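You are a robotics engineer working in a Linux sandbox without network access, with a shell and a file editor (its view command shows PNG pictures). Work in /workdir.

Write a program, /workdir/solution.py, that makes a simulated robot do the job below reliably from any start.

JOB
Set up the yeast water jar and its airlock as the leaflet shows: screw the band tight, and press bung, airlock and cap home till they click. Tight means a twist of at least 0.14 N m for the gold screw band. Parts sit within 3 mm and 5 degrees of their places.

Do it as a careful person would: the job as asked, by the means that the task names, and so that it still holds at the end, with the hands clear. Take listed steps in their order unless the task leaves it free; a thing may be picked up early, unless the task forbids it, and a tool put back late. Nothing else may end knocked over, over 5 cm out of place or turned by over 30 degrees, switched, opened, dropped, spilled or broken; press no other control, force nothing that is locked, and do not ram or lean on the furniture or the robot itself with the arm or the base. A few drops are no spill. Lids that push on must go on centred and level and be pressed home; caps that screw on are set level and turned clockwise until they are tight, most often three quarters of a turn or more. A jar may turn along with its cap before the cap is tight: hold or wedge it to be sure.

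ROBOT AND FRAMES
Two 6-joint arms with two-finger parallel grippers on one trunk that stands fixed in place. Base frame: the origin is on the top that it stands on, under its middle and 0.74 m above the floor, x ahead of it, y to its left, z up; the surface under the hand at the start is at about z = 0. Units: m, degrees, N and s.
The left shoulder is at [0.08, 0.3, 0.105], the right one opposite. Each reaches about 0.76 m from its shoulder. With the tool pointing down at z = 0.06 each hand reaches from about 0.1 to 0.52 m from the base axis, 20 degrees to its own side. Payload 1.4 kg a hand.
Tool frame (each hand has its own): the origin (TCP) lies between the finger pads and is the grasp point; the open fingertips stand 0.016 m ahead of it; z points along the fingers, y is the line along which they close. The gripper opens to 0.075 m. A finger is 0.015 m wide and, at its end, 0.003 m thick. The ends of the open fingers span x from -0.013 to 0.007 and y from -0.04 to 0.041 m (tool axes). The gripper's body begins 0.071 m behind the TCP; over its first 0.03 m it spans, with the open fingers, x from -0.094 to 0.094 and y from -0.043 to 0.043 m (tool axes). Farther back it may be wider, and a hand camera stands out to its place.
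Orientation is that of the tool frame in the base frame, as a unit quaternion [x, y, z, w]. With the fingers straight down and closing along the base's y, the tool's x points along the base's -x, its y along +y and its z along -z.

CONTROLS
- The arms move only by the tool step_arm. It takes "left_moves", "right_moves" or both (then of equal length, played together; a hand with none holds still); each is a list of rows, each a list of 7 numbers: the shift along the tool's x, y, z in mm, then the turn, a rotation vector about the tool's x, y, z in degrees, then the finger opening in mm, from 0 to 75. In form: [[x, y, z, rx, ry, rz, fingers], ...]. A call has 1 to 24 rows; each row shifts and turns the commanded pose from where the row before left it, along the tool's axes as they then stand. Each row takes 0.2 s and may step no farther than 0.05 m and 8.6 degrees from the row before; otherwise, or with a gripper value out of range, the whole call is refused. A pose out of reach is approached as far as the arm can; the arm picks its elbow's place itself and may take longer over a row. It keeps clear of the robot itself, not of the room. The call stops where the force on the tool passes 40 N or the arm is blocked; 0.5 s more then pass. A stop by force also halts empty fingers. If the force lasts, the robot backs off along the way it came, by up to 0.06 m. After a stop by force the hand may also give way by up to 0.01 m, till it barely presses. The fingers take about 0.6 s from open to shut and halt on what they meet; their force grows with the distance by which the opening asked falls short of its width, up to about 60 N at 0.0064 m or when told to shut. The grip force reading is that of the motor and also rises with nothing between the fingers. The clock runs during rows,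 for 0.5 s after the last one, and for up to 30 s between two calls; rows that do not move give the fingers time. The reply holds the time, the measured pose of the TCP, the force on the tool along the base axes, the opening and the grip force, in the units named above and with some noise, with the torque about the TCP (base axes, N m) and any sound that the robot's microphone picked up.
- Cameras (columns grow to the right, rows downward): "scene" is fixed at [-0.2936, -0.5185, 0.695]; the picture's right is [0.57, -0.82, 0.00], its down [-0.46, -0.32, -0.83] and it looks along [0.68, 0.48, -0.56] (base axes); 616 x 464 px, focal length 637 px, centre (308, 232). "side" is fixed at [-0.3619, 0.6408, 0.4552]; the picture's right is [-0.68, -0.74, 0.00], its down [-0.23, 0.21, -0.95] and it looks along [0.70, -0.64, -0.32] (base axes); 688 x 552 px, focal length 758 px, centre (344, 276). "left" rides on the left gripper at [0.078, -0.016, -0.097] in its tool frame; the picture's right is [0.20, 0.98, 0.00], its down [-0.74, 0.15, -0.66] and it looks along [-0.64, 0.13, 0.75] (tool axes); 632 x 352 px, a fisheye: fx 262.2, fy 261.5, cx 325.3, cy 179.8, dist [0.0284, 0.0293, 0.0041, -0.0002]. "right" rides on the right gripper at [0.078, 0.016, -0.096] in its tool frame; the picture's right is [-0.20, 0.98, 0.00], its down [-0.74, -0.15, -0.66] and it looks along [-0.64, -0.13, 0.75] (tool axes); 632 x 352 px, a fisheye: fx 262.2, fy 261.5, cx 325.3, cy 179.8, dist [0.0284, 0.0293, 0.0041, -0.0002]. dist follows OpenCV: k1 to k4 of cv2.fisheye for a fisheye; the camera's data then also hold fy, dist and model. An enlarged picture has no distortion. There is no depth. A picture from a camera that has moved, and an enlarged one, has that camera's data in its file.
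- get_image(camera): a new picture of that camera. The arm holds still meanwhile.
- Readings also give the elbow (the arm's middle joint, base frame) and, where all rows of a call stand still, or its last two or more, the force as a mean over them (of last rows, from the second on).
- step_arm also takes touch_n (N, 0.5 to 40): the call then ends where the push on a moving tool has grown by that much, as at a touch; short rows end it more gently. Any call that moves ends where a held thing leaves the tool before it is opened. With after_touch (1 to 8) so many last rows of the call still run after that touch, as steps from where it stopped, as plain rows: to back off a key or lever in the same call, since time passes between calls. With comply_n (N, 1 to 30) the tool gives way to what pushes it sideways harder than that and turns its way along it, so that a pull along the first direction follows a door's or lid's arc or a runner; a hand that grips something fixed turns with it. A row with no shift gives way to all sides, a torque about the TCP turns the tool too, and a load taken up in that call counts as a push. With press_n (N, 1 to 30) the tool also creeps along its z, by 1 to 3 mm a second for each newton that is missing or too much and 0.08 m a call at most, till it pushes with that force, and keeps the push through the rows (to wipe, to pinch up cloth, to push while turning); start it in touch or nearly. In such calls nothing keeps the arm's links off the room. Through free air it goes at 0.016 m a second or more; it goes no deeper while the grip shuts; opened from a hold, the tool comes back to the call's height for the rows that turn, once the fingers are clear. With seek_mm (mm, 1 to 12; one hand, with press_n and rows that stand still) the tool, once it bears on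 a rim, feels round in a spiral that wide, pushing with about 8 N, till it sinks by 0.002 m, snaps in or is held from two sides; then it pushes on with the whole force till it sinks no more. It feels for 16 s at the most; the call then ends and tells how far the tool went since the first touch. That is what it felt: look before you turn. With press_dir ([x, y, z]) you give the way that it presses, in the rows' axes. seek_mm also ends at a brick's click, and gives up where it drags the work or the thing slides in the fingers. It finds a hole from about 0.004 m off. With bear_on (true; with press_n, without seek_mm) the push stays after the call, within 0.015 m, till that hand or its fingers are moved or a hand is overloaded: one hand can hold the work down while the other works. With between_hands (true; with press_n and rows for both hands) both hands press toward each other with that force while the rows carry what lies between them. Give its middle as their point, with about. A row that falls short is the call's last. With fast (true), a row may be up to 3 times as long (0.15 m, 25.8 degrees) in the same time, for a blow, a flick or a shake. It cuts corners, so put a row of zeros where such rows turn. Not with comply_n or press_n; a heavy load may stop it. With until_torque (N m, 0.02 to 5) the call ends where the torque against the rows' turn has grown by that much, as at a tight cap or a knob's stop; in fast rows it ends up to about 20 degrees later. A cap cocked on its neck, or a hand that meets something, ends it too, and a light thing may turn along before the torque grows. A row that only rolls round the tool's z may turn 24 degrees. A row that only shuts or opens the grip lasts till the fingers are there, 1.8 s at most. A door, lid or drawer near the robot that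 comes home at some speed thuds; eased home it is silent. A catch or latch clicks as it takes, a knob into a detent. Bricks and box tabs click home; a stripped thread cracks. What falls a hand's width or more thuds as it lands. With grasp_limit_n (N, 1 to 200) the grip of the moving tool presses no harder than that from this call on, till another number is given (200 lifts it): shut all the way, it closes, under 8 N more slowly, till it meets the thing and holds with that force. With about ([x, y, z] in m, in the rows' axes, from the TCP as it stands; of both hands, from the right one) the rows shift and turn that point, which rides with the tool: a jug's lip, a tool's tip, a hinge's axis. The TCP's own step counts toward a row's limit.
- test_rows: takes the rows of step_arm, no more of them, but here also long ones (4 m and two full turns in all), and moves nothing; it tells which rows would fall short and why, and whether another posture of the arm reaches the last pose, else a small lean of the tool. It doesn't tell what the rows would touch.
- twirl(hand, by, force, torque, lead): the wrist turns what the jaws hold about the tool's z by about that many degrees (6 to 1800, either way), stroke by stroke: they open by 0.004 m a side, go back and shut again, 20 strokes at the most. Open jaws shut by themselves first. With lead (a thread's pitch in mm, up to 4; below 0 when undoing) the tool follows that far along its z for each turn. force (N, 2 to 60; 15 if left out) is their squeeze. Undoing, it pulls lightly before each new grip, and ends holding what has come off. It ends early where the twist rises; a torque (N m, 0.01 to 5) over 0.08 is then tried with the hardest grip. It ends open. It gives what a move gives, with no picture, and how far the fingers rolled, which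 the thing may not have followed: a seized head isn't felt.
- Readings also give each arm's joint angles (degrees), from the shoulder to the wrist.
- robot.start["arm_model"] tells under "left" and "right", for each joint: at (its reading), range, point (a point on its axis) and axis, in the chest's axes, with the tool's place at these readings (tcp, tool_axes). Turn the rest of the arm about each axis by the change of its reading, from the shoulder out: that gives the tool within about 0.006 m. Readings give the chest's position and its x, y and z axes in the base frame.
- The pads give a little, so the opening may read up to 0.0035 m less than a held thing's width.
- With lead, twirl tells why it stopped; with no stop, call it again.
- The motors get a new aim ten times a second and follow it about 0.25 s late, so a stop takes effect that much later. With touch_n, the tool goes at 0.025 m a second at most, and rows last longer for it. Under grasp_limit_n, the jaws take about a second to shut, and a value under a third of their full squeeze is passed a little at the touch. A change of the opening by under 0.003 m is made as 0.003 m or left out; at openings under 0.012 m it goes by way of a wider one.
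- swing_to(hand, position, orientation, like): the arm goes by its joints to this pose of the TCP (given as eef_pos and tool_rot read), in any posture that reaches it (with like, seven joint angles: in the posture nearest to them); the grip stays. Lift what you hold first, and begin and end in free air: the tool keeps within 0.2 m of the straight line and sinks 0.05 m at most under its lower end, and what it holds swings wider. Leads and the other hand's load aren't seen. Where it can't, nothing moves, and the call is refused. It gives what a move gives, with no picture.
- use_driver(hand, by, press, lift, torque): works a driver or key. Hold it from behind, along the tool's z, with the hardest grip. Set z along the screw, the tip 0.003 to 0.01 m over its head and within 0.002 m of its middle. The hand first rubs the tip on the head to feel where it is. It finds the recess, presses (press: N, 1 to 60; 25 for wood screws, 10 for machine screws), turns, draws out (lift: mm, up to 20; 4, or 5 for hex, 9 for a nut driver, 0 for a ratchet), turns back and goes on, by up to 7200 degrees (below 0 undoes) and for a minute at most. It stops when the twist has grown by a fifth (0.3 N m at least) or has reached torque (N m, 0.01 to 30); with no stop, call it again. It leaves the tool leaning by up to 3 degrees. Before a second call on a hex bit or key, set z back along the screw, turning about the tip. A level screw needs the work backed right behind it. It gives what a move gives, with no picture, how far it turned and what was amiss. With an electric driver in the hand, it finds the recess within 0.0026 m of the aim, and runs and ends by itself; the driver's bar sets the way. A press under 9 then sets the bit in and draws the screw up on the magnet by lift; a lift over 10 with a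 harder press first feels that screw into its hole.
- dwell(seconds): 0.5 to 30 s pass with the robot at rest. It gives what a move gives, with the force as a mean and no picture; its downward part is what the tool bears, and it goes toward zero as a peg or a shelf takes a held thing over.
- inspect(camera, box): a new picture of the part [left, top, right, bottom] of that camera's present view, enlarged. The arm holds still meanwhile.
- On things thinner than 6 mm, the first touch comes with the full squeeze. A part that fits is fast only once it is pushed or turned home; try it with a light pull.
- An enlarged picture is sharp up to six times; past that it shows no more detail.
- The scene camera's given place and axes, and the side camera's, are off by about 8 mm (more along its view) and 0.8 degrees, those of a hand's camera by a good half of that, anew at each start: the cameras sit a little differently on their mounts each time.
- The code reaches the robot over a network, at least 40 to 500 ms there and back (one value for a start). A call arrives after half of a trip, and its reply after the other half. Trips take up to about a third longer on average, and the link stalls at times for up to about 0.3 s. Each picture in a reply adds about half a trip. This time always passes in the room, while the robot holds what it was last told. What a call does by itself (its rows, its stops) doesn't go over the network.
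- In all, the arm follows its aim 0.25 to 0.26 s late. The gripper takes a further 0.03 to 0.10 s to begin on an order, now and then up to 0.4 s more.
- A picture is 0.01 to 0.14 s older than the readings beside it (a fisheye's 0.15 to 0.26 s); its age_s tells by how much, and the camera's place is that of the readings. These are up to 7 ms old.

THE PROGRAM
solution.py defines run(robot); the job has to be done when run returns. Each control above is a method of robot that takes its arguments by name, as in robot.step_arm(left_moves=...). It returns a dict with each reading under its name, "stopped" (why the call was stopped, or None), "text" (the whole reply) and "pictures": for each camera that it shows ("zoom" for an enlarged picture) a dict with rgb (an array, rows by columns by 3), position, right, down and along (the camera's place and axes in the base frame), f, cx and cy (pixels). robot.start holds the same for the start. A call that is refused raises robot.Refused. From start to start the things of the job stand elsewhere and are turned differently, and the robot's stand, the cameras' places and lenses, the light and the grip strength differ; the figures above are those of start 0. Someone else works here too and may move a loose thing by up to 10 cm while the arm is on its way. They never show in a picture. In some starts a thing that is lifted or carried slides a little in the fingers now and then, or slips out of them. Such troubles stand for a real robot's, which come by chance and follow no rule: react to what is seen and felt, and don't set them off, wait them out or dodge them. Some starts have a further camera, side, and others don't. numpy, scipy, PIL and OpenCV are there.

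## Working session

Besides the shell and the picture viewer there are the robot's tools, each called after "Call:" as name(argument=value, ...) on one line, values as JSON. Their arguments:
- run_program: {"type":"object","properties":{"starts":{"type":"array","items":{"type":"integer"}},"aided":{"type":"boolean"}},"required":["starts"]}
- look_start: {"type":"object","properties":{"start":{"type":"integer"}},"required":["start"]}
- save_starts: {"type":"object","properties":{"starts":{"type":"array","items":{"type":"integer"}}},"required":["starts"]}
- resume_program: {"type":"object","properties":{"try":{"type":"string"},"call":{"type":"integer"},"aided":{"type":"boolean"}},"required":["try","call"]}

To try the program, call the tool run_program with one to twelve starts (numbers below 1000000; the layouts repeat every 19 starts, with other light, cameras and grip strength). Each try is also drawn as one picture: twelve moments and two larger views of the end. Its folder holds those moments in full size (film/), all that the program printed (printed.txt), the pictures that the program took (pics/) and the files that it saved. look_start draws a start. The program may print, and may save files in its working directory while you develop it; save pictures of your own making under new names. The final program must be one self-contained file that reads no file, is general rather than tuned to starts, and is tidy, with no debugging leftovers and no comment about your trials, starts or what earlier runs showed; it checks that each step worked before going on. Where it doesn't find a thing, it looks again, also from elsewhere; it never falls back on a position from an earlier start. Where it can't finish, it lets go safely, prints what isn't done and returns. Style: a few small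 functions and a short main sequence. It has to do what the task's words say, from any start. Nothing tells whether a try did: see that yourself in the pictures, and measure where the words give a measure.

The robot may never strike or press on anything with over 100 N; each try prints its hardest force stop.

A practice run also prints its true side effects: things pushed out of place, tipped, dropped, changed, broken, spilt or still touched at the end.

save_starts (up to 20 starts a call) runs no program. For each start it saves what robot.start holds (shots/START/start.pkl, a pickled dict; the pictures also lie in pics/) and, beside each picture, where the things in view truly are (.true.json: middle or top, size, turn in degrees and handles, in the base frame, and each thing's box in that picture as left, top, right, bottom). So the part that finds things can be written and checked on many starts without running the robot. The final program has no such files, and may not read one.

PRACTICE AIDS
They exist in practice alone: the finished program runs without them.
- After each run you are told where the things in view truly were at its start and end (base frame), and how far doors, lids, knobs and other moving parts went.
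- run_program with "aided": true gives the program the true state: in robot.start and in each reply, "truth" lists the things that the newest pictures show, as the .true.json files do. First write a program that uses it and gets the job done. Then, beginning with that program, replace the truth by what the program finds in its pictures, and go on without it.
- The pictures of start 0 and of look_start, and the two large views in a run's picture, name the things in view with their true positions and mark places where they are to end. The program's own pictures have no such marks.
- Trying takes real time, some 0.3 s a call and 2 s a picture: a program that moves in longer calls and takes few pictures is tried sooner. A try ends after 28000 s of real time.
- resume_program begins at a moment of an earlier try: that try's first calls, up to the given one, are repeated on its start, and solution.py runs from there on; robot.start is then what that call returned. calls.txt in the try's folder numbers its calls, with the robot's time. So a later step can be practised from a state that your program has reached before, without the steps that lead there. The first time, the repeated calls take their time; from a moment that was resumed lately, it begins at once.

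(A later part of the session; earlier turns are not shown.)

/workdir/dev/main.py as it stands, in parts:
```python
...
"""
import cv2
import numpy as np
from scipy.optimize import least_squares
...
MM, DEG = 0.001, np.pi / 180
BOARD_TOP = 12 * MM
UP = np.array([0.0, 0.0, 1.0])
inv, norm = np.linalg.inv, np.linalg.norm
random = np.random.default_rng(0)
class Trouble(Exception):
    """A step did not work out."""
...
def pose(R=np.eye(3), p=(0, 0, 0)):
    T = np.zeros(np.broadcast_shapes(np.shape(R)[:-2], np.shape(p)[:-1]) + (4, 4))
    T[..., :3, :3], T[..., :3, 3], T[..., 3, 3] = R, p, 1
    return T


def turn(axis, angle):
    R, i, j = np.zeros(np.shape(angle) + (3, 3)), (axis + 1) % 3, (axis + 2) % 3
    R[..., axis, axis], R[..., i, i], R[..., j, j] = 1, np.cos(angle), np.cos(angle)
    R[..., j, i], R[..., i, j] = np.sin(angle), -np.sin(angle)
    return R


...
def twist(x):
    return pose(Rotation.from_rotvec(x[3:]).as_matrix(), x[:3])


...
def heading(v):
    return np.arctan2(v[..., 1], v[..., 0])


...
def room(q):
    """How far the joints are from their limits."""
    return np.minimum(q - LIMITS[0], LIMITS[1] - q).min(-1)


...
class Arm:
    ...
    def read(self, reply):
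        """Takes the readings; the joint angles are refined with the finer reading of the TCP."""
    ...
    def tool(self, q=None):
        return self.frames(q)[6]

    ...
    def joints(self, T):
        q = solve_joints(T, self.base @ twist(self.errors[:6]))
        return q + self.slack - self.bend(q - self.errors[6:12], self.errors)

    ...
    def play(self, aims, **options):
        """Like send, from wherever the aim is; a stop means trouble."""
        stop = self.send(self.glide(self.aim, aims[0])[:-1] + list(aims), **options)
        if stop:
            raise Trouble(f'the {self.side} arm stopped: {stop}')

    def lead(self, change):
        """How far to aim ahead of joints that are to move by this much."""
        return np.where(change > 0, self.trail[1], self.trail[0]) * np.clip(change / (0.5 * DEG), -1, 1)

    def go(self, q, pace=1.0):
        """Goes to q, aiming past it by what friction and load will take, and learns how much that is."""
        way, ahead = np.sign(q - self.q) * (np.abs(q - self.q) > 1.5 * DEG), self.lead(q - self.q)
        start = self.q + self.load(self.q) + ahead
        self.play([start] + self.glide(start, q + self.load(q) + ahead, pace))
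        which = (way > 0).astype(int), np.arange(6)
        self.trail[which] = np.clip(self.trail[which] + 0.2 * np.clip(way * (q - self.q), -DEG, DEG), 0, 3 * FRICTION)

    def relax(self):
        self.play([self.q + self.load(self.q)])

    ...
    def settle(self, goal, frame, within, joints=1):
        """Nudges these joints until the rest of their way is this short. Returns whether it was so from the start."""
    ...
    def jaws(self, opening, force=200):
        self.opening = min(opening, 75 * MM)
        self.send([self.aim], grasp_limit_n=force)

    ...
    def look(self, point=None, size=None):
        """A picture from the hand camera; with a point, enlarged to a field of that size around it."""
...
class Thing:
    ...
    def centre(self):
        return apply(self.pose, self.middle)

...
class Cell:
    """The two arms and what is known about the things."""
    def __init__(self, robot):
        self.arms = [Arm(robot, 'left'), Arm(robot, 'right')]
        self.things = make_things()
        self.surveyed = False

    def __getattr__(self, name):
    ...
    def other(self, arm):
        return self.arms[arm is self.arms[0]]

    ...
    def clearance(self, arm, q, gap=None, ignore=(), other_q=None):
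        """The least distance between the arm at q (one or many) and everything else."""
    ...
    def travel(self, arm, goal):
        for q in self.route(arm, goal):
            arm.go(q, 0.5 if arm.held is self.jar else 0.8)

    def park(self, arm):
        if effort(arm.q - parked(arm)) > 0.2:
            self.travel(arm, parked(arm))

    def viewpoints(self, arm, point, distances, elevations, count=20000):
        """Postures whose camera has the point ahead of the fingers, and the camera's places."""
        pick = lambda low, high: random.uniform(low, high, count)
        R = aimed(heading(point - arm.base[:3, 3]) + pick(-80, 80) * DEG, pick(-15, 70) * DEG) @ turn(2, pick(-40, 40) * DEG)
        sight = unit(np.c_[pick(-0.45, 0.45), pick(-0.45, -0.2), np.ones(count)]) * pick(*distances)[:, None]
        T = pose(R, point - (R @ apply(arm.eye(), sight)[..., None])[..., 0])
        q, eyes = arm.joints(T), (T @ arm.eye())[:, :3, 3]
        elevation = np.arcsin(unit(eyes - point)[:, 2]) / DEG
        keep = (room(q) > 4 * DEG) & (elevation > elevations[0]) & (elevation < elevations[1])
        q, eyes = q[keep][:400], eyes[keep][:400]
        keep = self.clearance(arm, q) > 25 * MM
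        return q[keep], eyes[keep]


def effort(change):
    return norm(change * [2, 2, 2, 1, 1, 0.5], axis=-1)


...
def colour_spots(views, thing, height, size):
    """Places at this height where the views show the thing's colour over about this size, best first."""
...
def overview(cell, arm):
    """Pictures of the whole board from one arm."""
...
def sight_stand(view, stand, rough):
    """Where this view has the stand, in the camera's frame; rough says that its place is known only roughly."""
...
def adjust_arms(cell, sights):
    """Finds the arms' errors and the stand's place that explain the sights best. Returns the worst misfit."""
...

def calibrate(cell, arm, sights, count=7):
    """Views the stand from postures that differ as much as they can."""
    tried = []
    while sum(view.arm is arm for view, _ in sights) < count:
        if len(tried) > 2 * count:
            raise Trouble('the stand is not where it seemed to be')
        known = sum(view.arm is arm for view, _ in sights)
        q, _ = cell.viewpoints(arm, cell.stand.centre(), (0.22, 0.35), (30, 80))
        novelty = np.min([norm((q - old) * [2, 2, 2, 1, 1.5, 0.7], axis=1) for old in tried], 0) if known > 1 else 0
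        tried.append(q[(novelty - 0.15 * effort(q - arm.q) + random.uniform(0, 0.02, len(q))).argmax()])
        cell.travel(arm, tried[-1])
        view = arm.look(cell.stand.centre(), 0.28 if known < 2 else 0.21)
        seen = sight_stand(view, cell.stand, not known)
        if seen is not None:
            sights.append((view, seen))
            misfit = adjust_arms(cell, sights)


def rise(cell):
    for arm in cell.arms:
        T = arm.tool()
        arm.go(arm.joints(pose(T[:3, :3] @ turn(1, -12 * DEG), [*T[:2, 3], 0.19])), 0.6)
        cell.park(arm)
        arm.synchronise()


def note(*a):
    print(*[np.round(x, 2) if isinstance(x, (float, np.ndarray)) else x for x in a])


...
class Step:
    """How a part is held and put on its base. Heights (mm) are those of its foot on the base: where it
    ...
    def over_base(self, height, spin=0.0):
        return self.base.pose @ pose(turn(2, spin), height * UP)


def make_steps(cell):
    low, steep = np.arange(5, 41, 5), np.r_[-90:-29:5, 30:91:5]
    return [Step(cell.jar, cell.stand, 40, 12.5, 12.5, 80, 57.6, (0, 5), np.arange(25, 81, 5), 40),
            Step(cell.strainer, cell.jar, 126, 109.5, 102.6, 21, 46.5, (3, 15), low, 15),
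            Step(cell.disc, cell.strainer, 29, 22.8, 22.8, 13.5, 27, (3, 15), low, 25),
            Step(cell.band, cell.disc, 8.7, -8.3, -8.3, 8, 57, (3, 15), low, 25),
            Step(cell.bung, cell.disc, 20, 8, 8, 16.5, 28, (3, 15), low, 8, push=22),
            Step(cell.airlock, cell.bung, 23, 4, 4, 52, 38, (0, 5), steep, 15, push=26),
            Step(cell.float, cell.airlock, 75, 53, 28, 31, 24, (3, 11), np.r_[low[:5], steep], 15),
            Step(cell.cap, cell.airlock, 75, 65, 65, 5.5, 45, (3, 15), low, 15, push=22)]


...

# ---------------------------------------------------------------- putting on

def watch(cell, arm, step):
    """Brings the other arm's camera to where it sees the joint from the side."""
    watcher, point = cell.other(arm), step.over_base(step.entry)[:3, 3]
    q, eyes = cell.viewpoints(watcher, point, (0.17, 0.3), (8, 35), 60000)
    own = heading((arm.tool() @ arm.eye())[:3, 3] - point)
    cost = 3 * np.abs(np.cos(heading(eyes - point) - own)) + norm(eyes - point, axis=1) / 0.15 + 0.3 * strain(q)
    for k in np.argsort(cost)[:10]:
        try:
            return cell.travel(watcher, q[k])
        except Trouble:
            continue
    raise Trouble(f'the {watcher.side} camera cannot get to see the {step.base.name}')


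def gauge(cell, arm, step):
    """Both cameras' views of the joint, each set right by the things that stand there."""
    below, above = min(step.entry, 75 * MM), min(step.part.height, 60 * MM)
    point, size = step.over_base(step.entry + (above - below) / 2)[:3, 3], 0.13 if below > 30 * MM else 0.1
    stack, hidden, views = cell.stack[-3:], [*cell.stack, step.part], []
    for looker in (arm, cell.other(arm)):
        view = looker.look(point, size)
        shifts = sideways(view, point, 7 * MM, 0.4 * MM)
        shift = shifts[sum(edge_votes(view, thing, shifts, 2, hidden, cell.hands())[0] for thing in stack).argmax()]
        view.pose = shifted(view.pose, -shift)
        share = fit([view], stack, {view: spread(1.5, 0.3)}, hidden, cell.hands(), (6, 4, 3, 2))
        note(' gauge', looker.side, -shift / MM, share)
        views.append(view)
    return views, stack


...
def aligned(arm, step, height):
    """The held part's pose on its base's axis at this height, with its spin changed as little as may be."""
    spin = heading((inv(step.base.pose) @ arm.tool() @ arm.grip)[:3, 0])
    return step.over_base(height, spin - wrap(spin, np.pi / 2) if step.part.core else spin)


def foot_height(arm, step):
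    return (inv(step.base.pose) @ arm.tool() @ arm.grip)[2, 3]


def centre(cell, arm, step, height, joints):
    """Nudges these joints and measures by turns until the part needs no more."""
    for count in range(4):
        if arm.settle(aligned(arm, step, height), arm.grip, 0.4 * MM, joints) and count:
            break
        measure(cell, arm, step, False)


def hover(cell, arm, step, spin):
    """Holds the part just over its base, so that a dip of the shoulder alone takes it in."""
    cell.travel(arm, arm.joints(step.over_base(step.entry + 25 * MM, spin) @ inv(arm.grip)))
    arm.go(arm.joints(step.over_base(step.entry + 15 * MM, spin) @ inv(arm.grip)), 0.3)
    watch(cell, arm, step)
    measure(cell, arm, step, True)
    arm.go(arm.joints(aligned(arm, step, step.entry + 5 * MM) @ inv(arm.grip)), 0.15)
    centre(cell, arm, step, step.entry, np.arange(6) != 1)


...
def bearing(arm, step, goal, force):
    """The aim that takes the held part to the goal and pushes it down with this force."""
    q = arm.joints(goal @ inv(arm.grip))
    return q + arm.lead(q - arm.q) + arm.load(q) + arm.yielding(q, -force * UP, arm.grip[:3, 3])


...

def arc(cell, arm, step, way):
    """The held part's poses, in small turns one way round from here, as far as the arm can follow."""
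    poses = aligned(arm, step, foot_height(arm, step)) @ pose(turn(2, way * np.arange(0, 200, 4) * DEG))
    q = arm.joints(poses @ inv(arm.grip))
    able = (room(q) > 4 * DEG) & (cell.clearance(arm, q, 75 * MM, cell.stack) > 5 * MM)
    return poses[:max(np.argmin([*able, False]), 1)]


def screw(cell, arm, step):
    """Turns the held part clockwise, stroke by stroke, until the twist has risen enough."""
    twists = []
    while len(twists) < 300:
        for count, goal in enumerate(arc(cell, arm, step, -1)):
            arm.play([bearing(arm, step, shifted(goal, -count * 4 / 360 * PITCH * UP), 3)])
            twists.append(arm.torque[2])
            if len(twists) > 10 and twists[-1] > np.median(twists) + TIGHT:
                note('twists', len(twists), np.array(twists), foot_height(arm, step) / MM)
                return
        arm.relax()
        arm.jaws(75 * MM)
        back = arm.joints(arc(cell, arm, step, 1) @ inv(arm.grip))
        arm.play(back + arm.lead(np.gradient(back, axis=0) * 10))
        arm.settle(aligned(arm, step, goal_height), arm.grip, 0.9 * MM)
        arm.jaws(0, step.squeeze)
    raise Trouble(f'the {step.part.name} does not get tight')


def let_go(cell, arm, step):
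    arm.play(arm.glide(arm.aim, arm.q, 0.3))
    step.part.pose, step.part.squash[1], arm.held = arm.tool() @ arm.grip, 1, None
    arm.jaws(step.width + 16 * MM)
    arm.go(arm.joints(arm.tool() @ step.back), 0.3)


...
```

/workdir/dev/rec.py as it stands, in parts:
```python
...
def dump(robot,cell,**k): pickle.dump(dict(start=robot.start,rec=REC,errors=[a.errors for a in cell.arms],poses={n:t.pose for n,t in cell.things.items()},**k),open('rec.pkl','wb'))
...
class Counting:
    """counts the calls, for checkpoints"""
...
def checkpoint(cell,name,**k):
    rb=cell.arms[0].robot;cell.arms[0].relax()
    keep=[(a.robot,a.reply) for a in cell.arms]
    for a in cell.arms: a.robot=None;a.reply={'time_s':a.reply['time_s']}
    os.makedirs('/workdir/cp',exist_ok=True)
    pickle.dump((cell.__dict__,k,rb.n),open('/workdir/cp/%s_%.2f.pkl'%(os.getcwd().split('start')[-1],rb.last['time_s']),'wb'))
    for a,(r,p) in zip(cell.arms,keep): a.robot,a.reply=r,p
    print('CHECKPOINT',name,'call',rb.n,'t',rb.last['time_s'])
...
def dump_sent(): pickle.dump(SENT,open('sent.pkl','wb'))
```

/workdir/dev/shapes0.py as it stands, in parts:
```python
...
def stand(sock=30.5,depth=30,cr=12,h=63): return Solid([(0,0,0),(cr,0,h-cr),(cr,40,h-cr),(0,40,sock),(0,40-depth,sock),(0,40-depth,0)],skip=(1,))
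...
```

```bash
cd /workdir; grep -v "show\|gauge" runs/023_start57/printed.txt | head -48 | cut -c1-160
```

```text
restore /workdir/cp/57_804.00.pkl 804.0
plan airlock 7.38 right 54.0 -60.0
pregrasp 0.55 [-0.32 -2.12  3.28 -0.05  1.09 -0.07] [ 33.83 -18.36 129.63  37.92   8.63  18.19]
gripped 37.7 [-0.32 -0.15 -0.15 -0.32  0.43 -0.13]
lifted 37.7 [ 0.1  0.9 -2.2] [-0.14 -1.17 -0.95  0.75 -0.1  -0.17]
 measure [0.43 0.62 0.69 0.45] [-0.73  0.84  2.24 -0.72  1.03  0.95] on base [  1.31  -1.39  38.41  -1.21   0.83 -23.23]
 measure [0.38 0.55 0.52 0.45] [ 0.49  0.08  1.69 -0.08  0.36  1.49] on base [ -0.28  -0.75  25.27  -0.04   1.74 -21.19]
 measure [0.37 0.48 0.7  0.32] [-0.36  0.08 -1.08 -0.21 -0.43 -0.16] on base [ -0.68  -0.62  22.66  -0.25  -0.09 -21.19]
 measure [0.38 0.64 0.7  0.46] [-0.14  0.18 -0.49 -0.01  0.01  4.62] on base [ -0.25   0.01  22.37  -0.04  -0.32 -16.56]
 measure [0.41 0.68 0.71 0.49] [ 0.02  0.09  0.29 -0.01 -0.4   5.12] on base [  0.12  -0.15  22.75  -0.07  -0.74 -11.52]
dip [ 0.05  0.58 21.89] 23.0 [-2.8  0.1  0.3]
bear 0 4.0 [-0.48  0.45  6.29  0.47 -0.01  0.  ] [ 0.4 -0.7  1.4] 37.7 5.53 False
bear 2 4.0 [-0.55 -0.18  5.85  0.28  0.02 -0.  ] [-0.2  0.5  2.3] 37.7 17.08 False
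bear 4.0 4.0 [-0.55 -0.5   5.19  0.1   0.02 -0.  ] [-0.4  0.5  3.8] 37.2 26.6 False
bear 5.5 4.0 [-0.11 -0.91  4.03 -0.16 -0.21 -0.  ] [-1.3 -0.2  4.1] 37.2 33.01 False
bear 7.0 4.0 [-0.08 -0.89  3.86 -0.19 -0.22 -0.  ] [0.2 0.7 6.4] 37.2 39.33 False
bear 8.5 4.0 [ 0.09 -0.7   3.19 -0.17 -0.31 -0.  ] [-0.4  0.6  7.8] 37.2 47.08 False
bear 10.0 4.0 [ 0.14 -0.65  2.84 -0.25 -0.32 -0.  ] [0.6 0.1 8.3] 37.2 53.6 False
bear 11.5 4.0 [ 0.31 -0.83  2.41 -0.34 -0.41 -0.  ] [-1.9  0.9 10. ] 37.2 60.94 False
bear 13.0 4.0 [ 0.33 -0.79  2.   -0.5  -0.38 -0.  ] [-0.6 -0.8 11.7] 37.2 68.28 False
bear 14.5 4.0 [ 0.47 -1.02  1.68 -0.6  -0.46 -0.  ] [-0.8 -0.7 12.7] 37.2 75.47 False
bear 16.0 4.0 [ 0.51 -1.01  1.27 -0.72 -0.45 -0.  ] [ 1.6  0.  15.7] 37.2 83.12 False
bear 17.5 4.0 [ 0.57 -1.41 -0.02 -1.2  -0.38 -0.  ] [ 0.2  1.8 17.2] 37.2 89.54 True
check airlock [0.39 0.54 0.7  0.48] [-0.17 -0.24  0.32 -0.23 -0.93  0.54]
CHECKPOINT float call 547 t 964.5
plan float 4.16 left 40.0 45.0
pregrasp 0.77 [-2.79 -0.26  0.8   0.02  0.01 -1.13] [-68.56  16.81 101.71  14.6   -0.88  -1.34]
gripped 23.7 [ 0.31 -0.64 -0.29  0.57 -0.34 -0.06]
lifted 23.7 [ 0.1  0.3 -1.7] [ 0.01 -1.17 -2.25  1.73  0.13  0.03]
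 measure [0.82 0.72 0.47 0.43] [-0.94 -1.45  0.1   0.25  0.07 -6.69] on base [-1.35  2.66 85.34  0.1   0.64  5.45]
 measure [0.8  0.75 0.5  0.46] [-0.15  0.28 -0.42 -0.15 -0.07  2.94] on base [ 3.03  1.46 64.98 -0.15  0.78  8.66]
 measure [0.8  0.76 0.49 0.47] [-0.22  0.2  -0.12  0.02 -0.   -0.12] on base [ 3.26  1.02 64.96 -0.4   0.75  8.37]
dip [ 3.15  1.18 63.74] 75.0 [ 0.3 -0.3  0. ]
bear 0 53.0 [ 0.44  2.46 52.58  0.12  0.33 -0.  ] [ 1.4 -1.2  2.8] 23.7 3.33 False
 measure [0.71 0.69 0.48 0.47] [-0.24 -0.29 -0.2   0.1  -0.03  0.08] on base [-0.08 -0.33 52.99 -0.47  0.15  8.66]
check float [0.69 0.72 0.48 0.41] [ 0.64  0.17 -1.6  -0.18 -0.75  0.03]
CHECKPOINT cap call 604 t 1060.9
plan cap 3.99 left 61.0 40.0
pregrasp 0.81 [-1.85 -2.23  0.16  0.    0.01  0.  ] [-60.44  39.43  69.24  29.09   2.12   1.74]
gripped 44.1 [ 0.63  0.4   2.16  0.76 -0.11 -0.2 ]
lifted 44.1 [-0.2  1.  -1.7] [-0.05 -1.44 -1.75  1.44  0.    0.01]
 measure [0.54 0.43 0.45 0.81] [-2.1  -0.42  0.18 -0.18  0.07 -0.04] on base [-0.57  1.7  88.14 -0.21  0.38 12.3 ]
 measure [0.67 0.47 0.53 0.82] [-0.16  0.27  0.09 -0.11 -0.25  0.03] on base [ 0.57  0.54 72.68 -0.64  0.53 12.14]
dip [ 0.63  0.56 72.51] 75.0 [-0.8  0.1 -0.7]
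bear 0 65.0 [ 1.37  0.56 72.07 -0.37 -1.07 -0.  ] [ 0.1 -0.8  5.1] 44.1 3.85 False
bear 2 65.0 [-0.6   1.5  65.   -0.11 -0.09 -0.  ] [0.9 0.1 4.1] 44.1 16.02 False
bear 4.0 65.0 [-0.36  1.4  64.95 -0.11 -0.03 -0.  ] [-2.   0.9  0.6] 43.9 18.63 False
bear 5.5 65.0 [-0.59  1.17 64.52 -0.04  0.1   0.  ] [-1.4  1.2  4. ] 43.9 26.77 False
```

```bash
cd /workdir; python3 - <<'E'
p='src/g_place.py';s=open(p).read()
i=s.index('def arc(');j=s.index('def let_go')
s=s[:i]+'''def arc(cell, arm, step, way):
    """The held part's spins, in small turns one way round from here, as far as the arm can follow."""
    now = inv(step.base.pose) @ arm.tool() @ arm.grip
    spins = heading(now[:3, 0]) + way * TWIST_STEP * np.arange(50)
    q = arm.joints(step.over_base(now[2, 3], spins) @ inv(arm.grip))
    able = (room(q) > 4 * DEG) & (cell.clearance(arm, q, 75 * MM, cell.stack) > 5 * MM)
    return spins[:max(np.argmin([*able, False]), 2)]


def screw(cell, arm, step):
    """Turns the held part clockwise, stroke by stroke, until the twist stands well above the running twist."""
    twists, start = [], foot_height(arm, step)
    height = lambda: max(start - len(twists) * TWIST_STEP * PITCH / (2 * np.pi), step.seat)
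    cell.park(cell.other(arm))
    while len(twists) < 300:
        for spin in arc(cell, arm, step, -1)[1:]:
            arm.play([bearing(arm, step, step.over_base(height(), spin), 3)])
            twists.append(arm.torque[2])
            if len(twists) > 10 and twists[-1] > np.median(twists) + TIGHT:
                note('twists', len(twists), (np.array(twists) * 100).astype(int), foot_height(arm, step) / MM)
                return
        arm.relax()
        arm.jaws(75 * MM)
        back = step.over_base(height(), arc(cell, arm, step, 1))
        note('stroke', len(twists), len(back), foot_height(arm, step) / MM, height() / MM)
        q = arm.joints(back @ inv(arm.grip))
        arm.play(q + arm.lead(3 * np.gradient(q, axis=0)))
        arm.settle(back[-1], arm.grip, 0.9 * MM)
        arm.jaws(0, step.squeeze)
    raise Trouble(f'the {step.part.name} does not get tight')


'''+s[j:]
s=s.replace('''# ---------------------------------------------------------------- putting on
''','''# ---------------------------------------------------------------- putting on

PITCH, TWIST_STEP = 4 * MM, 4 * DEG
TIGHT = 0.25        # N m above the running twist; 0.14 is asked

''')
s=s.replace("""    arm.go(arm.joints(aligned(arm, step, step.entry + 5 * MM) @ inv(arm.grip)), 0.15)
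""","""    for height in (9 * MM, 4 * MM):
        arm.settle(aligned(arm, step, step.entry + height), arm.grip, height / 3)
""")
open(p,'w').write(s)
p='src/f_pick.py';s=open(p).read()
s=s.replace("Step(cell.float, cell.airlock, 75, 53, 28,","Step(cell.float, cell.airlock, 75, 53, 26,")
s=s.replace("return self.base.pose @ pose(turn(2, spin), height * UP)","return self.base.pose @ pose(turn(2, spin), height * UP)")
open(p,'w').write(s)

p='src/e_find.py';s=open(p).read()
i=s.index('def calibrate(');j=s.index('def rise')
s=s[:i]+'''def calibrate(cell, arm, sights, count=7):
    """Views the stand from postures that differ as much as they can."""
    tried, known = [], 0
    while known < count:
        if len(tried) > known + 2 + min(known, 3):
            raise Trouble('the stand is not where it seemed to be')
        q, _ = cell.viewpoints(arm, cell.stand.centre(), (0.22, 0.35), (30, 80))
        novelty = np.min([norm((q - old) * [2, 2, 2, 1, 1.5, 0.7], axis=1) for old in tried], 0) if len(tried) > 1 else 0
        cell.travel_to_any(arm, q[np.argsort(0.15 * effort(q - arm.q) - novelty + random.uniform(0, 0.02, len(q)))])
        tried.append(arm.q)
        view = arm.look(cell.stand.centre(), 0.28 if known < 2 else 0.21)
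        seen = sight_stand(view, cell.stand, not known)
        misfit = None
        if seen is not None:
            misfit = adjust_arms(cell, [*sights, (view, seen)])
            if misfit < 6:
                sights.append((view, seen))
                known += 1
            else:
                adjust_arms(cell, sights)
        note('sight', arm.side, misfit)


'''+s[j:]
open(p,'w').write(s)
p='src/d_cell.py';s=open(p).read()
s=s.replace('''    def park(self, arm):''','''    def travel_to_any(self, arm, goals):
        """Goes to the first of these postures that there is a way to."""
        for goal in goals[:10]:
            with suppress(Trouble):
                return self.travel(arm, goal)
        raise Trouble(f'the {arm.side} camera cannot get a view')

    def park(self, arm):''')
s=s.replace("""        self.surveyed = False
""","""        self.surveyed, self.stack = False, [self.stand]
""")
s=s.replace("""        keep = self.clearance(arm, q) > 25 * MM
        return""","""        keep = self.clearance(arm, q) > 25 * MM if len(q) else []
        return""")
open(p,'w').write(s)
p='src/a_geom.py';s=open(p).read()
s=s.replace('''"""
import cv2''','''"""
from contextlib import suppress

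import cv2''')
open(p,'w').write(s)
p='src/g_place.py';s=open(p).read()
i=s.index('    for k in np.argsort(cost)[:10]:');j=s.index('def gauge')
s=s[:i]+'''    cell.travel_to_any(watcher, q[np.argsort(cost)])


'''+s[j:]
open(p,'w').write(s)
E
./build.sh; cp solution.py dev/exp_work.py
cat > solution.py <<'E'
import sys;sys.path.insert(0,'/workdir/dev')
from main import *
from rec import *
import main,time
OUT=[]
main.note=lambda *a: OUT.append('%s%s'%(a[1][0],'-' if a[2] is None else '%.1f'%a[2]))
def run(robot):
    robot=Counting(robot);cell=Cell(robot);rise(cell);sights=[];views=[];t=time.process_time()
    try:
        for arm in cell.arms:
            TAG[0]='over';views+=overview(cell,arm)
            if cell.stand.pose is None:
                p=colour_spots(views,cell.stand,.05,.13)[0];cell.stand.pose=pose(p=[*p[:2],BOARD_TOP])
            TAG[0]='cal';calibrate(cell,arm,sights);cell.park(arm)
        checkpoint(cell,'calibrated')
    finally:
        dump(robot,cell);dump_sent();print(*OUT,cell.stand.pose[:2,3]*1e3,round(time.process_time()-t))
E
```

```text
(no output)
```

Call:
run_program(starts=[96,97,98,99,100,101,102,103,104], aided=true)

```text
start 96: the program ran to its end; ended at 127 s after 70 calls; force stops 0; side effects: none; picture: runs/024_start96/film.png
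truly, at the start (base frame, m): blue jar stand middle [0.357, 0.101, 0.032], turned 108.0 degrees; yeast water jar middle [0.49, 0.179, 0.075], turned -169.0 degrees; green-rimmed raisin strainer middle [0.225, 0.218, 0.027], turned -116.0 degrees; white lid disc middle [0.321, 0.251, 0.022], turned 177.0 degrees; yellow float middle [0.175, 0.042, 0.012], turned -90.0 degrees; gold screw band middle [0.505, 0.3, 0.022], turned -50.0 degrees; rubber bung middle [0.229, -0.094, 0.024], turned 87.0 degrees; clear airlock middle [0.44, -0.038, 0.031], turned -11.0 degrees; blue vent cap middle [0.367, -0.177, 0.018], turned 69.0 degrees; airlock rest middle [0.41, -0.095, 0.023], turned -90.0 degrees; airlock board middle [0.37, 0.07, 0.006], turned -90.0 degrees; airlock leaflet middle [0.65, -0.155, 0.133], turned -90.0 degrees; napkin middle [0.548, -0.566, 0.026], its own corners [[0.475, -0.494, 0.001], [0.531, -0.618, 0.001], [0.5, -0.659, 0.01], [0.69, -0.5, 0.003]], 23% lying open; slotted drying block middle [0.295, 0.36, -0.262], turned -90.0 degrees; medium tower storey middle [0.25, -0.295, -0.248], turned -90.0 degrees; doorstep middle [0.215, 0.305, -0.252], turned -90.0 degrees
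truly, at the end (base frame, m): blue jar stand middle [0.357, 0.101, 0.032], turned 108.0 degrees; yeast water jar middle [0.49, 0.179, 0.075], turned -169.0 degrees; green-rimmed raisin strainer middle [0.225, 0.218, 0.027], turned -116.0 degrees; white lid disc middle [0.321, 0.251, 0.022], turned 177.0 degrees; yellow float middle [0.175, 0.042, 0.012], turned -90.0 degrees; gold screw band middle [0.505, 0.3, 0.022], turned -50.0 degrees; rubber bung middle [0.229, -0.094, 0.024], turned 87.0 degrees; clear airlock middle [0.44, -0.038, 0.031], turned -11.0 degrees; blue vent cap middle [0.367, -0.177, 0.018], turned 69.0 degrees; dark trug handle middle [0.425, 0.69, 0.008], turned -90.0 degrees; napkin middle [0.548, -0.566, 0.026], its own corners [[0.475, -0.494, 0.001], [0.531, -0.618, 0.001], [0.5, -0.659, 0.01], [0.69, -0.5, 0.003]], 23% lying open
CHECKPOINT calibrated call 70 t 126.4
l0.0 l0.4 l1.2 l1.9 l2.0 l2.0 l2.2 r2.2 r2.2 r2.2 r2.2 r2.2 r2.2 r2.2 [356.06 102.12] 16

start 97: the program ran to its end; ended at 110 s after 71 calls; force stops 0; side effects: none; picture: runs/024_start97/film.png
truly, at the start (base frame, m): blue jar stand middle [0.437, 0.035, 0.032], turned 19.0 degrees; yeast water jar middle [0.467, 0.388, 0.075], turned 8.0 degrees; green-rimmed raisin strainer middle [0.302, 0.061, 0.027], turned -119.0 degrees; white lid disc middle [0.31, 0.33, 0.022], turned -90.0 degrees; yellow float middle [0.247, -0.244, 0.03], turned -159.0 degrees; gold screw band middle [0.505, 0.256, 0.022], turned 34.0 degrees; rubber bung middle [0.285, -0.046, 0.024], turned -170.0 degrees; clear airlock middle [0.502, -0.164, 0.031], turned -75.0 degrees; blue vent cap middle [0.374, -0.171, 0.018], turned 0.0 degrees; airlock rest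 middle [0.41, -0.095, 0.023], turned -90.0 degrees; airlock board middle [0.37, 0.07, 0.006], turned -90.0 degrees; airlock leaflet middle [0.645, -0.17, 0.133], turned -90.0 degrees; napkin middle [0.548, -0.566, 0.026], its own corners [[0.475, -0.494, 0.001], [0.531, -0.618, 0.001], [0.5, -0.659, 0.01], [0.69, -0.5, 0.003]], 23% lying open; dark trug handle middle [0.425, 0.69, 0.008], turned -90.0 degrees
truly, at the end (base frame, m): blue jar stand middle [0.437, 0.035, 0.032], turned 19.0 degrees; yeast water jar middle [0.467, 0.388, 0.075], turned 8.0 degrees; green-rimmed raisin strainer middle [0.302, 0.061, 0.027], turned -119.0 degrees; white lid disc middle [0.31, 0.33, 0.022], turned -90.0 degrees; yellow float middle [0.247, -0.244, 0.03], turned -159.0 degrees; gold screw band middle [0.505, 0.256, 0.022], turned 34.0 degrees; rubber bung middle [0.285, -0.046, 0.024], turned -170.0 degrees; clear airlock middle [0.502, -0.164, 0.031], turned -75.0 degrees; blue vent cap middle [0.374, -0.171, 0.018], turned 0.0 degrees; dark trug handle middle [0.425, 0.69, 0.008], turned -90.0 degrees; napkin middle [0.548, -0.566, 0.026], its own corners [[0.475, -0.494, 0.001], [0.531, -0.618, 0.001], [0.5, -0.659, 0.01], [0.69, -0.5, 0.003]], 23% lying open
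CHECKPOINT calibrated call 71 t 109.6
l0.1 l0.8 l0.9 l1.1 l1.1 l1.3 l1.4 r1.4 r1.4 r1.3 r1.9 r2.0 r3.1 r2.7 [426.22  37.6 ] 16

start 98: the program ran to its end; ended at 114 s after 70 calls; force stops 0; side effects: none; picture: runs/024_start98/film.png
truly, at the start (base frame, m): blue jar stand middle [0.3, 0.02, 0.032], turned -90.0 degrees; yeast water jar middle [0.419, 0.35, 0.075], turned 46.0 degrees; green-rimmed raisin strainer middle [0.151, 0.224, 0.027], turned 55.0 degrees; white lid disc middle [0.26, 0.28, 0.022], turned -90.0 degrees; yellow float middle [0.158, -0.029, 0.03], turned -53.0 degrees; gold screw band middle [0.424, 0.053, 0.022], turned 73.0 degrees; rubber bung middle [0.155, 0.07, 0.024], turned -165.0 degrees; clear airlock middle [0.451, -0.173, 0.031], turned -15.0 degrees; blue vent cap middle [0.316, -0.306, 0.018], turned 171.0 degrees; airlock rest middle [0.36, -0.145, 0.023], turned -90.0 degrees; airlock leaflet middle [0.595, -0.22, 0.133], turned -90.0 degrees; airlock board middle [0.32, 0.02, 0.006], turned -90.0 degrees; napkin middle [0.498, -0.616, 0.026], its own corners [[0.425, -0.544, 0.001], [0.481, -0.668, 0.001], [0.45, -0.709, 0.01], [0.64, -0.55, 0.003]], 23% lying open; dark trug handle middle [0.375, 0.64, 0.008], turned -90.0 degrees
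truly, at the end (base frame, m): blue jar stand middle [0.3, 0.02, 0.032], turned -90.0 degrees; yeast water jar middle [0.419, 0.35, 0.075], turned 46.0 degrees; green-rimmed raisin strainer middle [0.151, 0.224, 0.027], turned 55.0 degrees; white lid disc middle [0.26, 0.28, 0.022], turned -90.0 degrees; yellow float middle [0.158, -0.029, 0.03], turned -53.0 degrees; gold screw band middle [0.424, 0.053, 0.022], turned 73.0 degrees; rubber bung middle [0.155, 0.07, 0.024], turned -165.0 degrees; clear airlock middle [0.451, -0.173, 0.031], turned -15.0 degrees; blue vent cap middle [0.316, -0.306, 0.018], turned 171.0 degrees; dark trug handle middle [0.375, 0.64, 0.008], turned -90.0 degrees; napkin middle [0.498, -0.616, 0.026], its own corners [[0.425, -0.544, 0.001], [0.481, -0.668, 0.001], [0.45, -0.709, 0.01], [0.64, -0.55, 0.003]], 23% lying open; airlock rest middle [0.36, -0.145, 0.023], turned -90.0 degrees; trug middle [0.549, 0.654, 0.065], turned -90.0 degrees
CHECKPOINT calibrated call 70 t 114.0
l0.1 l0.8 l0.9 l1.0 l1.8 l1.9 l2.0 r2.1 r2.0 r2.1 r2.1 r2.1 r2.1 r2.1 [296.18  16.74] 17

start 99: the program ran to its end; ended at 128 s after 69 calls; force stops 0; side effects: none; picture: runs/024_start99/film.png
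truly, at the start (base frame, m): blue jar stand middle [0.329, 0.002, 0.032], turned -70.0 degrees; yeast water jar middle [0.324, 0.197, 0.075], turned -163.0 degrees; green-rimmed raisin strainer middle [0.163, 0.202, 0.027], turned 13.0 degrees; white lid disc middle [0.26, 0.28, 0.022], turned -90.0 degrees; yellow float middle [0.229, -0.289, 0.03], turned -175.0 degrees; gold screw band middle [0.382, 0.336, 0.022], turned -14.0 degrees; rubber bung middle [0.223, -0.211, 0.024], turned 143.0 degrees; clear airlock middle [0.411, -0.268, 0.031], turned 69.0 degrees; blue vent cap middle [0.336, -0.283, 0.018], turned 19.0 degrees; airlock rest middle [0.36, -0.145, 0.023], turned -90.0 degrees; airlock leaflet middle [0.595, -0.22, 0.133], turned -90.0 degrees; airlock board middle [0.32, 0.02, 0.006], turned -90.0 degrees; napkin middle [0.498, -0.616, 0.026], its own corners [[0.425, -0.544, 0.001], [0.481, -0.668, 0.001], [0.45, -0.709, 0.01], [0.64, -0.55, 0.003]], 23% lying open; dark trug handle middle [0.375, 0.64, 0.008], turned -90.0 degrees
truly, at the end (base frame, m): blue jar stand middle [0.329, 0.002, 0.032], turned -70.0 degrees; yeast water jar middle [0.324, 0.197, 0.075], turned -163.0 degrees; green-rimmed raisin strainer middle [0.163, 0.202, 0.027], turned 13.0 degrees; white lid disc middle [0.26, 0.28, 0.022], turned -90.0 degrees; yellow float middle [0.229, -0.289, 0.03], turned -175.0 degrees; gold screw band middle [0.382, 0.336, 0.022], turned -14.0 degrees; rubber bung middle [0.223, -0.211, 0.024], turned 143.0 degrees; clear airlock middle [0.411, -0.268, 0.031], turned 69.0 degrees; blue vent cap middle [0.336, -0.283, 0.018], turned 19.0 degrees; dark trug handle middle [0.375, 0.64, 0.008], turned -90.0 degrees; napkin middle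 [0.498, -0.616, 0.026], its own corners [[0.425, -0.544, 0.001], [0.481, -0.668, 0.001], [0.45, -0.709, 0.01], [0.64, -0.55, 0.003]], 23% lying open; airlock rest middle [0.36, -0.145, 0.023], turned -90.0 degrees; trug middle [0.547, 0.63, 0.065], turned -93.0 degrees
CHECKPOINT calibrated call 69 t 127.9
l0.0 l0.5 l0.6 l0.8 l1.3 l1.4 l1.4 r1.4 r1.4 r1.4 r1.4 r1.4 r1.9 r1.7 [323.46  -4.66] 17

start 100: the program ran to its end; ended at 120 s after 71 calls; force stops 0; side effects: none; picture: runs/024_start100/film.png
truly, at the start (base frame, m): blue jar stand middle [0.356, 0.041, 0.032], turned 162.0 degrees; yeast water jar middle [0.495, 0.088, 0.075], turned 129.0 degrees; green-rimmed raisin strainer middle [0.218, 0.209, 0.027], turned 36.0 degrees; white lid disc middle [0.31, 0.33, 0.022], turned -90.0 degrees; yellow float middle [0.171, 0.025, 0.012], turned 88.0 degrees; gold screw band middle [0.492, 0.322, 0.022], turned 40.0 degrees; rubber bung middle [0.284, 0.172, 0.024], turned 120.0 degrees; clear airlock middle [0.348, -0.127, 0.031], turned -99.0 degrees; blue vent cap middle [0.425, -0.228, 0.018], turned -95.0 degrees; airlock rest middle [0.41, -0.095, 0.023], turned -90.0 degrees; airlock board middle [0.37, 0.07, 0.006], turned -90.0 degrees; airlock leaflet middle [0.648, -0.171, 0.133], turned -91.0 degrees; napkin middle [0.548, -0.566, 0.026], its own corners [[0.475, -0.494, 0.001], [0.531, -0.618, 0.001], [0.5, -0.659, 0.01], [0.69, -0.5, 0.003]], 23% lying open; dark trug handle middle [0.425, 0.69, 0.008], turned -90.0 degrees
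truly, at the end (base frame, m): blue jar stand middle [0.356, 0.041, 0.032], turned 162.0 degrees; yeast water jar middle [0.495, 0.088, 0.075], turned 129.0 degrees; green-rimmed raisin strainer middle [0.218, 0.209, 0.027], turned 36.0 degrees; white lid disc middle [0.31, 0.33, 0.022], turned -90.0 degrees; yellow float middle [0.171, 0.025, 0.012], turned 88.0 degrees; gold screw band middle [0.492, 0.322, 0.022], turned 40.0 degrees; rubber bung middle [0.284, 0.172, 0.024], turned 120.0 degrees; clear airlock middle [0.348, -0.127, 0.031], turned -99.0 degrees; blue vent cap middle [0.425, -0.228, 0.018], turned -95.0 degrees; dark trug handle middle [0.425, 0.69, 0.008], turned -90.0 degrees; napkin middle [0.548, -0.566, 0.026], its own corners [[0.475, -0.494, 0.001], [0.531, -0.618, 0.001], [0.5, -0.659, 0.01], [0.69, -0.5, 0.003]], 23% lying open
CHECKPOINT calibrated call 71 t 120.4
l0.0 l0.4 l1.7 l2.3 l3.1 l3.3 l3.0 r3.0 r3.0 r3.0 r3.0 r3.0 r3.0 r3.0 [349.81  38.84] 16

start 101: the program ran to its end; ended at 114 s after 71 calls; force stops 0; side effects: none; picture: runs/024_start101/film.png
truly, at the start (base frame, m): blue jar stand middle [0.418, 0.078, 0.032], turned -121.0 degrees; yeast water jar middle [0.492, 0.238, 0.075], turned 27.0 degrees; green-rimmed raisin strainer middle [0.234, 0.172, 0.027], turned -134.0 degrees; white lid disc middle [0.31, 0.33, 0.022], turned -90.0 degrees; yellow float middle [0.225, -0.039, 0.03], turned 163.0 degrees; gold screw band middle [0.445, 0.389, 0.022], turned 49.0 degrees; rubber bung middle [0.277, 0.0, 0.024], turned -100.0 degrees; clear airlock middle [0.411, -0.196, 0.031], turned -15.0 degrees; blue vent cap middle [0.464, -0.254, 0.018], turned 175.0 degrees; airlock rest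 middle [0.41, -0.095, 0.023], turned -90.0 degrees; airlock board middle [0.37, 0.07, 0.006], turned -90.0 degrees; airlock leaflet middle [0.648, -0.19, 0.133], turned -90.0 degrees; napkin middle [0.548, -0.566, 0.026], its own corners [[0.475, -0.494, 0.001], [0.531, -0.618, 0.001], [0.5, -0.659, 0.01], [0.69, -0.5, 0.003]], 23% lying open; dark trug handle middle [0.425, 0.69, 0.008], turned -90.0 degrees; trug middle [0.602, 0.675, 0.065], turned -88.0 degrees
truly, at the end (base frame, m): blue jar stand middle [0.418, 0.078, 0.032], turned -121.0 degrees; yeast water jar middle [0.492, 0.238, 0.075], turned 27.0 degrees; green-rimmed raisin strainer middle [0.234, 0.172, 0.027], turned -134.0 degrees; white lid disc middle [0.31, 0.33, 0.022], turned -90.0 degrees; yellow float middle [0.225, -0.039, 0.03], turned 163.0 degrees; gold screw band middle [0.445, 0.389, 0.022], turned 49.0 degrees; rubber bung middle [0.277, 0.0, 0.024], turned -100.0 degrees; clear airlock middle [0.411, -0.196, 0.031], turned -15.0 degrees; blue vent cap middle [0.464, -0.254, 0.018], turned 175.0 degrees; dark trug handle middle [0.425, 0.69, 0.008], turned -90.0 degrees; napkin middle [0.548, -0.566, 0.026], its own corners [[0.475, -0.494, 0.001], [0.531, -0.618, 0.001], [0.5, -0.659, 0.01], [0.69, -0.5, 0.003]], 23% lying open
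CHECKPOINT calibrated call 71 t 114.0
l0.1 l1.2 l1.2 l1.3 l1.7 l1.9 l2.1 r2.1 r2.1 r2.1 r2.1 r2.1 r2.1 r2.2 [408.76  84.19] 16

start 102: the program ran to its end; ended at 130 s after 69 calls; force stops 0; side effects: none; picture: runs/024_start102/film.png
truly, at the start (base frame, m): blue jar stand middle [0.364, 0.012, 0.032], turned -177.0 degrees; yeast water jar middle [0.502, 0.127, 0.075], turned -21.0 degrees; green-rimmed raisin strainer middle [0.252, 0.116, 0.027], turned 25.0 degrees; white lid disc middle [0.31, 0.23, 0.022], turned -90.0 degrees; yellow float middle [0.273, -0.288, 0.03], turned -22.0 degrees; gold screw band middle [0.388, 0.269, 0.022], turned 37.0 degrees; rubber bung middle [0.218, -0.321, 0.024], turned 129.0 degrees; clear airlock middle [0.504, -0.125, 0.031], turned 103.0 degrees; blue vent cap middle [0.458, -0.275, 0.018], turned 28.0 degrees; airlock rest middle [0.41, -0.195, 0.023], turned -90.0 degrees; airlock leaflet middle [0.646, -0.256, 0.133], turned -90.0 degrees; airlock board middle [0.37, -0.03, 0.006], turned -90.0 degrees; dark trug handle middle [0.425, 0.59, 0.008], turned -90.0 degrees; trug middle [0.592, 0.57, 0.065], turned -89.0 degrees; napkin middle [0.548, -0.666, 0.026], its own corners [[0.475, -0.594, 0.001], [0.531, -0.718, 0.001], [0.5, -0.759, 0.01], [0.69, -0.6, 0.003]], 23% lying open
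truly, at the end (base frame, m): blue jar stand middle [0.364, 0.012, 0.032], turned -177.0 degrees; yeast water jar middle [0.502, 0.127, 0.075], turned -21.0 degrees; green-rimmed raisin strainer middle [0.252, 0.116, 0.027], turned 25.0 degrees; white lid disc middle [0.31, 0.23, 0.022], turned -90.0 degrees; yellow float middle [0.273, -0.288, 0.03], turned -22.0 degrees; gold screw band middle [0.388, 0.269, 0.022], turned 37.0 degrees; rubber bung middle [0.218, -0.321, 0.024], turned 129.0 degrees; clear airlock middle [0.504, -0.125, 0.031], turned 103.0 degrees; blue vent cap middle [0.458, -0.275, 0.018], turned 28.0 degrees; dark trug handle middle [0.425, 0.59, 0.008], turned -90.0 degrees; airlock rest middle [0.41, -0.195, 0.023], turned -90.0 degrees; trug middle [0.592, 0.57, 0.065], turned -89.0 degrees; napkin middle [0.548, -0.666, 0.026], its own corners [[0.475, -0.594, 0.001], [0.531, -0.718, 0.001], [0.5, -0.759, 0.01], [0.69, -0.6, 0.003]], 23% lying open
CHECKPOINT calibrated call 69 t 129.8
l0.0 l1.0 l1.7 l1.5 l1.6 l1.6 l1.5 r1.5 r1.6 r1.6 r1.5 r1.5 r1.6 r1.5 [366.25  23.03] 17

start 103: the program ran to its end; ended at 112 s after 71 calls; force stops 0; side effects: none; picture: runs/024_start103/film.png
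truly, at the start (base frame, m): blue jar stand middle [0.382, 0.215, 0.032], turned 94.0 degrees; yeast water jar middle [0.435, 0.346, 0.075], turned 74.0 degrees; green-rimmed raisin strainer middle [0.221, 0.157, 0.027], turned 12.0 degrees; white lid disc middle [0.328, 0.373, 0.022], turned 59.0 degrees; yellow float middle [0.228, -0.067, 0.03], turned -45.0 degrees; gold screw band middle [0.424, 0.477, 0.022], turned 82.0 degrees; rubber bung middle [0.291, -0.016, 0.024], turned 165.0 degrees; clear airlock middle [0.463, 0.103, 0.031], turned 82.0 degrees; blue vent cap middle [0.439, -0.147, 0.018], turned 148.0 degrees; airlock board middle [0.37, 0.17, 0.006], turned -90.0 degrees; airlock rest middle [0.41, 0.005, 0.023], turned -90.0 degrees; napkin middle [0.548, -0.466, 0.026], its own corners [[0.475, -0.394, 0.001], [0.531, -0.518, 0.001], [0.5, -0.559, 0.01], [0.69, -0.4, 0.003]], 23% lying open; airlock leaflet middle [0.645, -0.07, 0.133], turned -90.0 degrees
truly, at the end (base frame, m): blue jar stand middle [0.382, 0.215, 0.032], turned 94.0 degrees; yeast water jar middle [0.435, 0.346, 0.075], turned 74.0 degrees; green-rimmed raisin strainer middle [0.221, 0.157, 0.027], turned 12.0 degrees; white lid disc middle [0.328, 0.373, 0.022], turned 59.0 degrees; yellow float middle [0.228, -0.067, 0.03], turned -45.0 degrees; gold screw band middle [0.424, 0.477, 0.022], turned 82.0 degrees; rubber bung middle [0.291, -0.016, 0.024], turned 165.0 degrees; clear airlock middle [0.463, 0.103, 0.031], turned 82.0 degrees; blue vent cap middle [0.439, -0.147, 0.018], turned 148.0 degrees; napkin middle [0.548, -0.466, 0.026], its own corners [[0.475, -0.394, 0.001], [0.531, -0.518, 0.001], [0.5, -0.559, 0.01], [0.69, -0.4, 0.003]], 23% lying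 open; airlock board middle [0.37, 0.17, 0.006], turned -90.0 degrees; dark trug handle middle [0.425, 0.79, 0.008], turned -90.0 degrees
CHECKPOINT calibrated call 71 t 112.4
l0.0 l0.4 l0.3 l0.5 l1.4 l1.4 l2.2 r2.2 r2.2 r2.2 r2.2 r2.2 r2.2 r2.2 [378.57 221.93] 15

start 104: the program ran to its end; ended at 126 s after 70 calls; force stops 0; side effects: none; picture: runs/024_start104/film.png
truly, at the start (base frame, m): blue jar stand middle [0.3, 0.12, 0.032], turned -90.0 degrees; yeast water jar middle [0.421, 0.103, 0.075], turned 110.0 degrees; green-rimmed raisin strainer middle [0.165, 0.178, 0.027], turned -180.0 degrees; white lid disc middle [0.26, 0.38, 0.022], turned -90.0 degrees; yellow float middle [0.25, -0.209, 0.03], turned 73.0 degrees; gold screw band middle [0.454, 0.292, 0.022], turned 128.0 degrees; rubber bung middle [0.192, 0.087, 0.024], turned 45.0 degrees; clear airlock middle [0.326, -0.24, 0.031], turned -142.0 degrees; blue vent cap middle [0.448, -0.147, 0.018], turned 152.0 degrees; airlock board middle [0.32, 0.12, 0.006], turned -90.0 degrees; airlock leaflet middle [0.595, -0.12, 0.133], turned -90.0 degrees; napkin middle [0.498, -0.516, 0.026], its own corners [[0.425, -0.444, 0.001], [0.481, -0.568, 0.001], [0.45, -0.609, 0.01], [0.64, -0.45, 0.003]], 23% lying open; airlock rest middle [0.36, -0.045, 0.023], turned -90.0 degrees
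truly, at the end (base frame, m): blue jar stand middle [0.3, 0.12, 0.032], turned -90.0 degrees; yeast water jar middle [0.421, 0.103, 0.075], turned 110.0 degrees; green-rimmed raisin strainer middle [0.165, 0.178, 0.027], turned -180.0 degrees; white lid disc middle [0.26, 0.38, 0.022], turned -90.0 degrees; yellow float middle [0.25, -0.209, 0.03], turned 73.0 degrees; gold screw band middle [0.454, 0.292, 0.022], turned 128.0 degrees; rubber bung middle [0.192, 0.087, 0.024], turned 45.0 degrees; clear airlock middle [0.326, -0.24, 0.031], turned -142.0 degrees; blue vent cap middle [0.448, -0.147, 0.018], turned 152.0 degrees; napkin middle [0.498, -0.516, 0.026], its own corners [[0.425, -0.444, 0.001], [0.481, -0.568, 0.001], [0.45, -0.609, 0.01], [0.64, -0.45, 0.003]], 23% lying open; airlock board middle [0.32, 0.12, 0.006], turned -90.0 degrees
CHECKPOINT calibrated call 70 t 126.0
l0.0 l0.1 l0.8 l0.8 l1.0 l2.2 l2.3 r2.3 r2.3 r2.3 r2.7 r2.7 r3.2 r3.2 [297.77 120.43] 16
```

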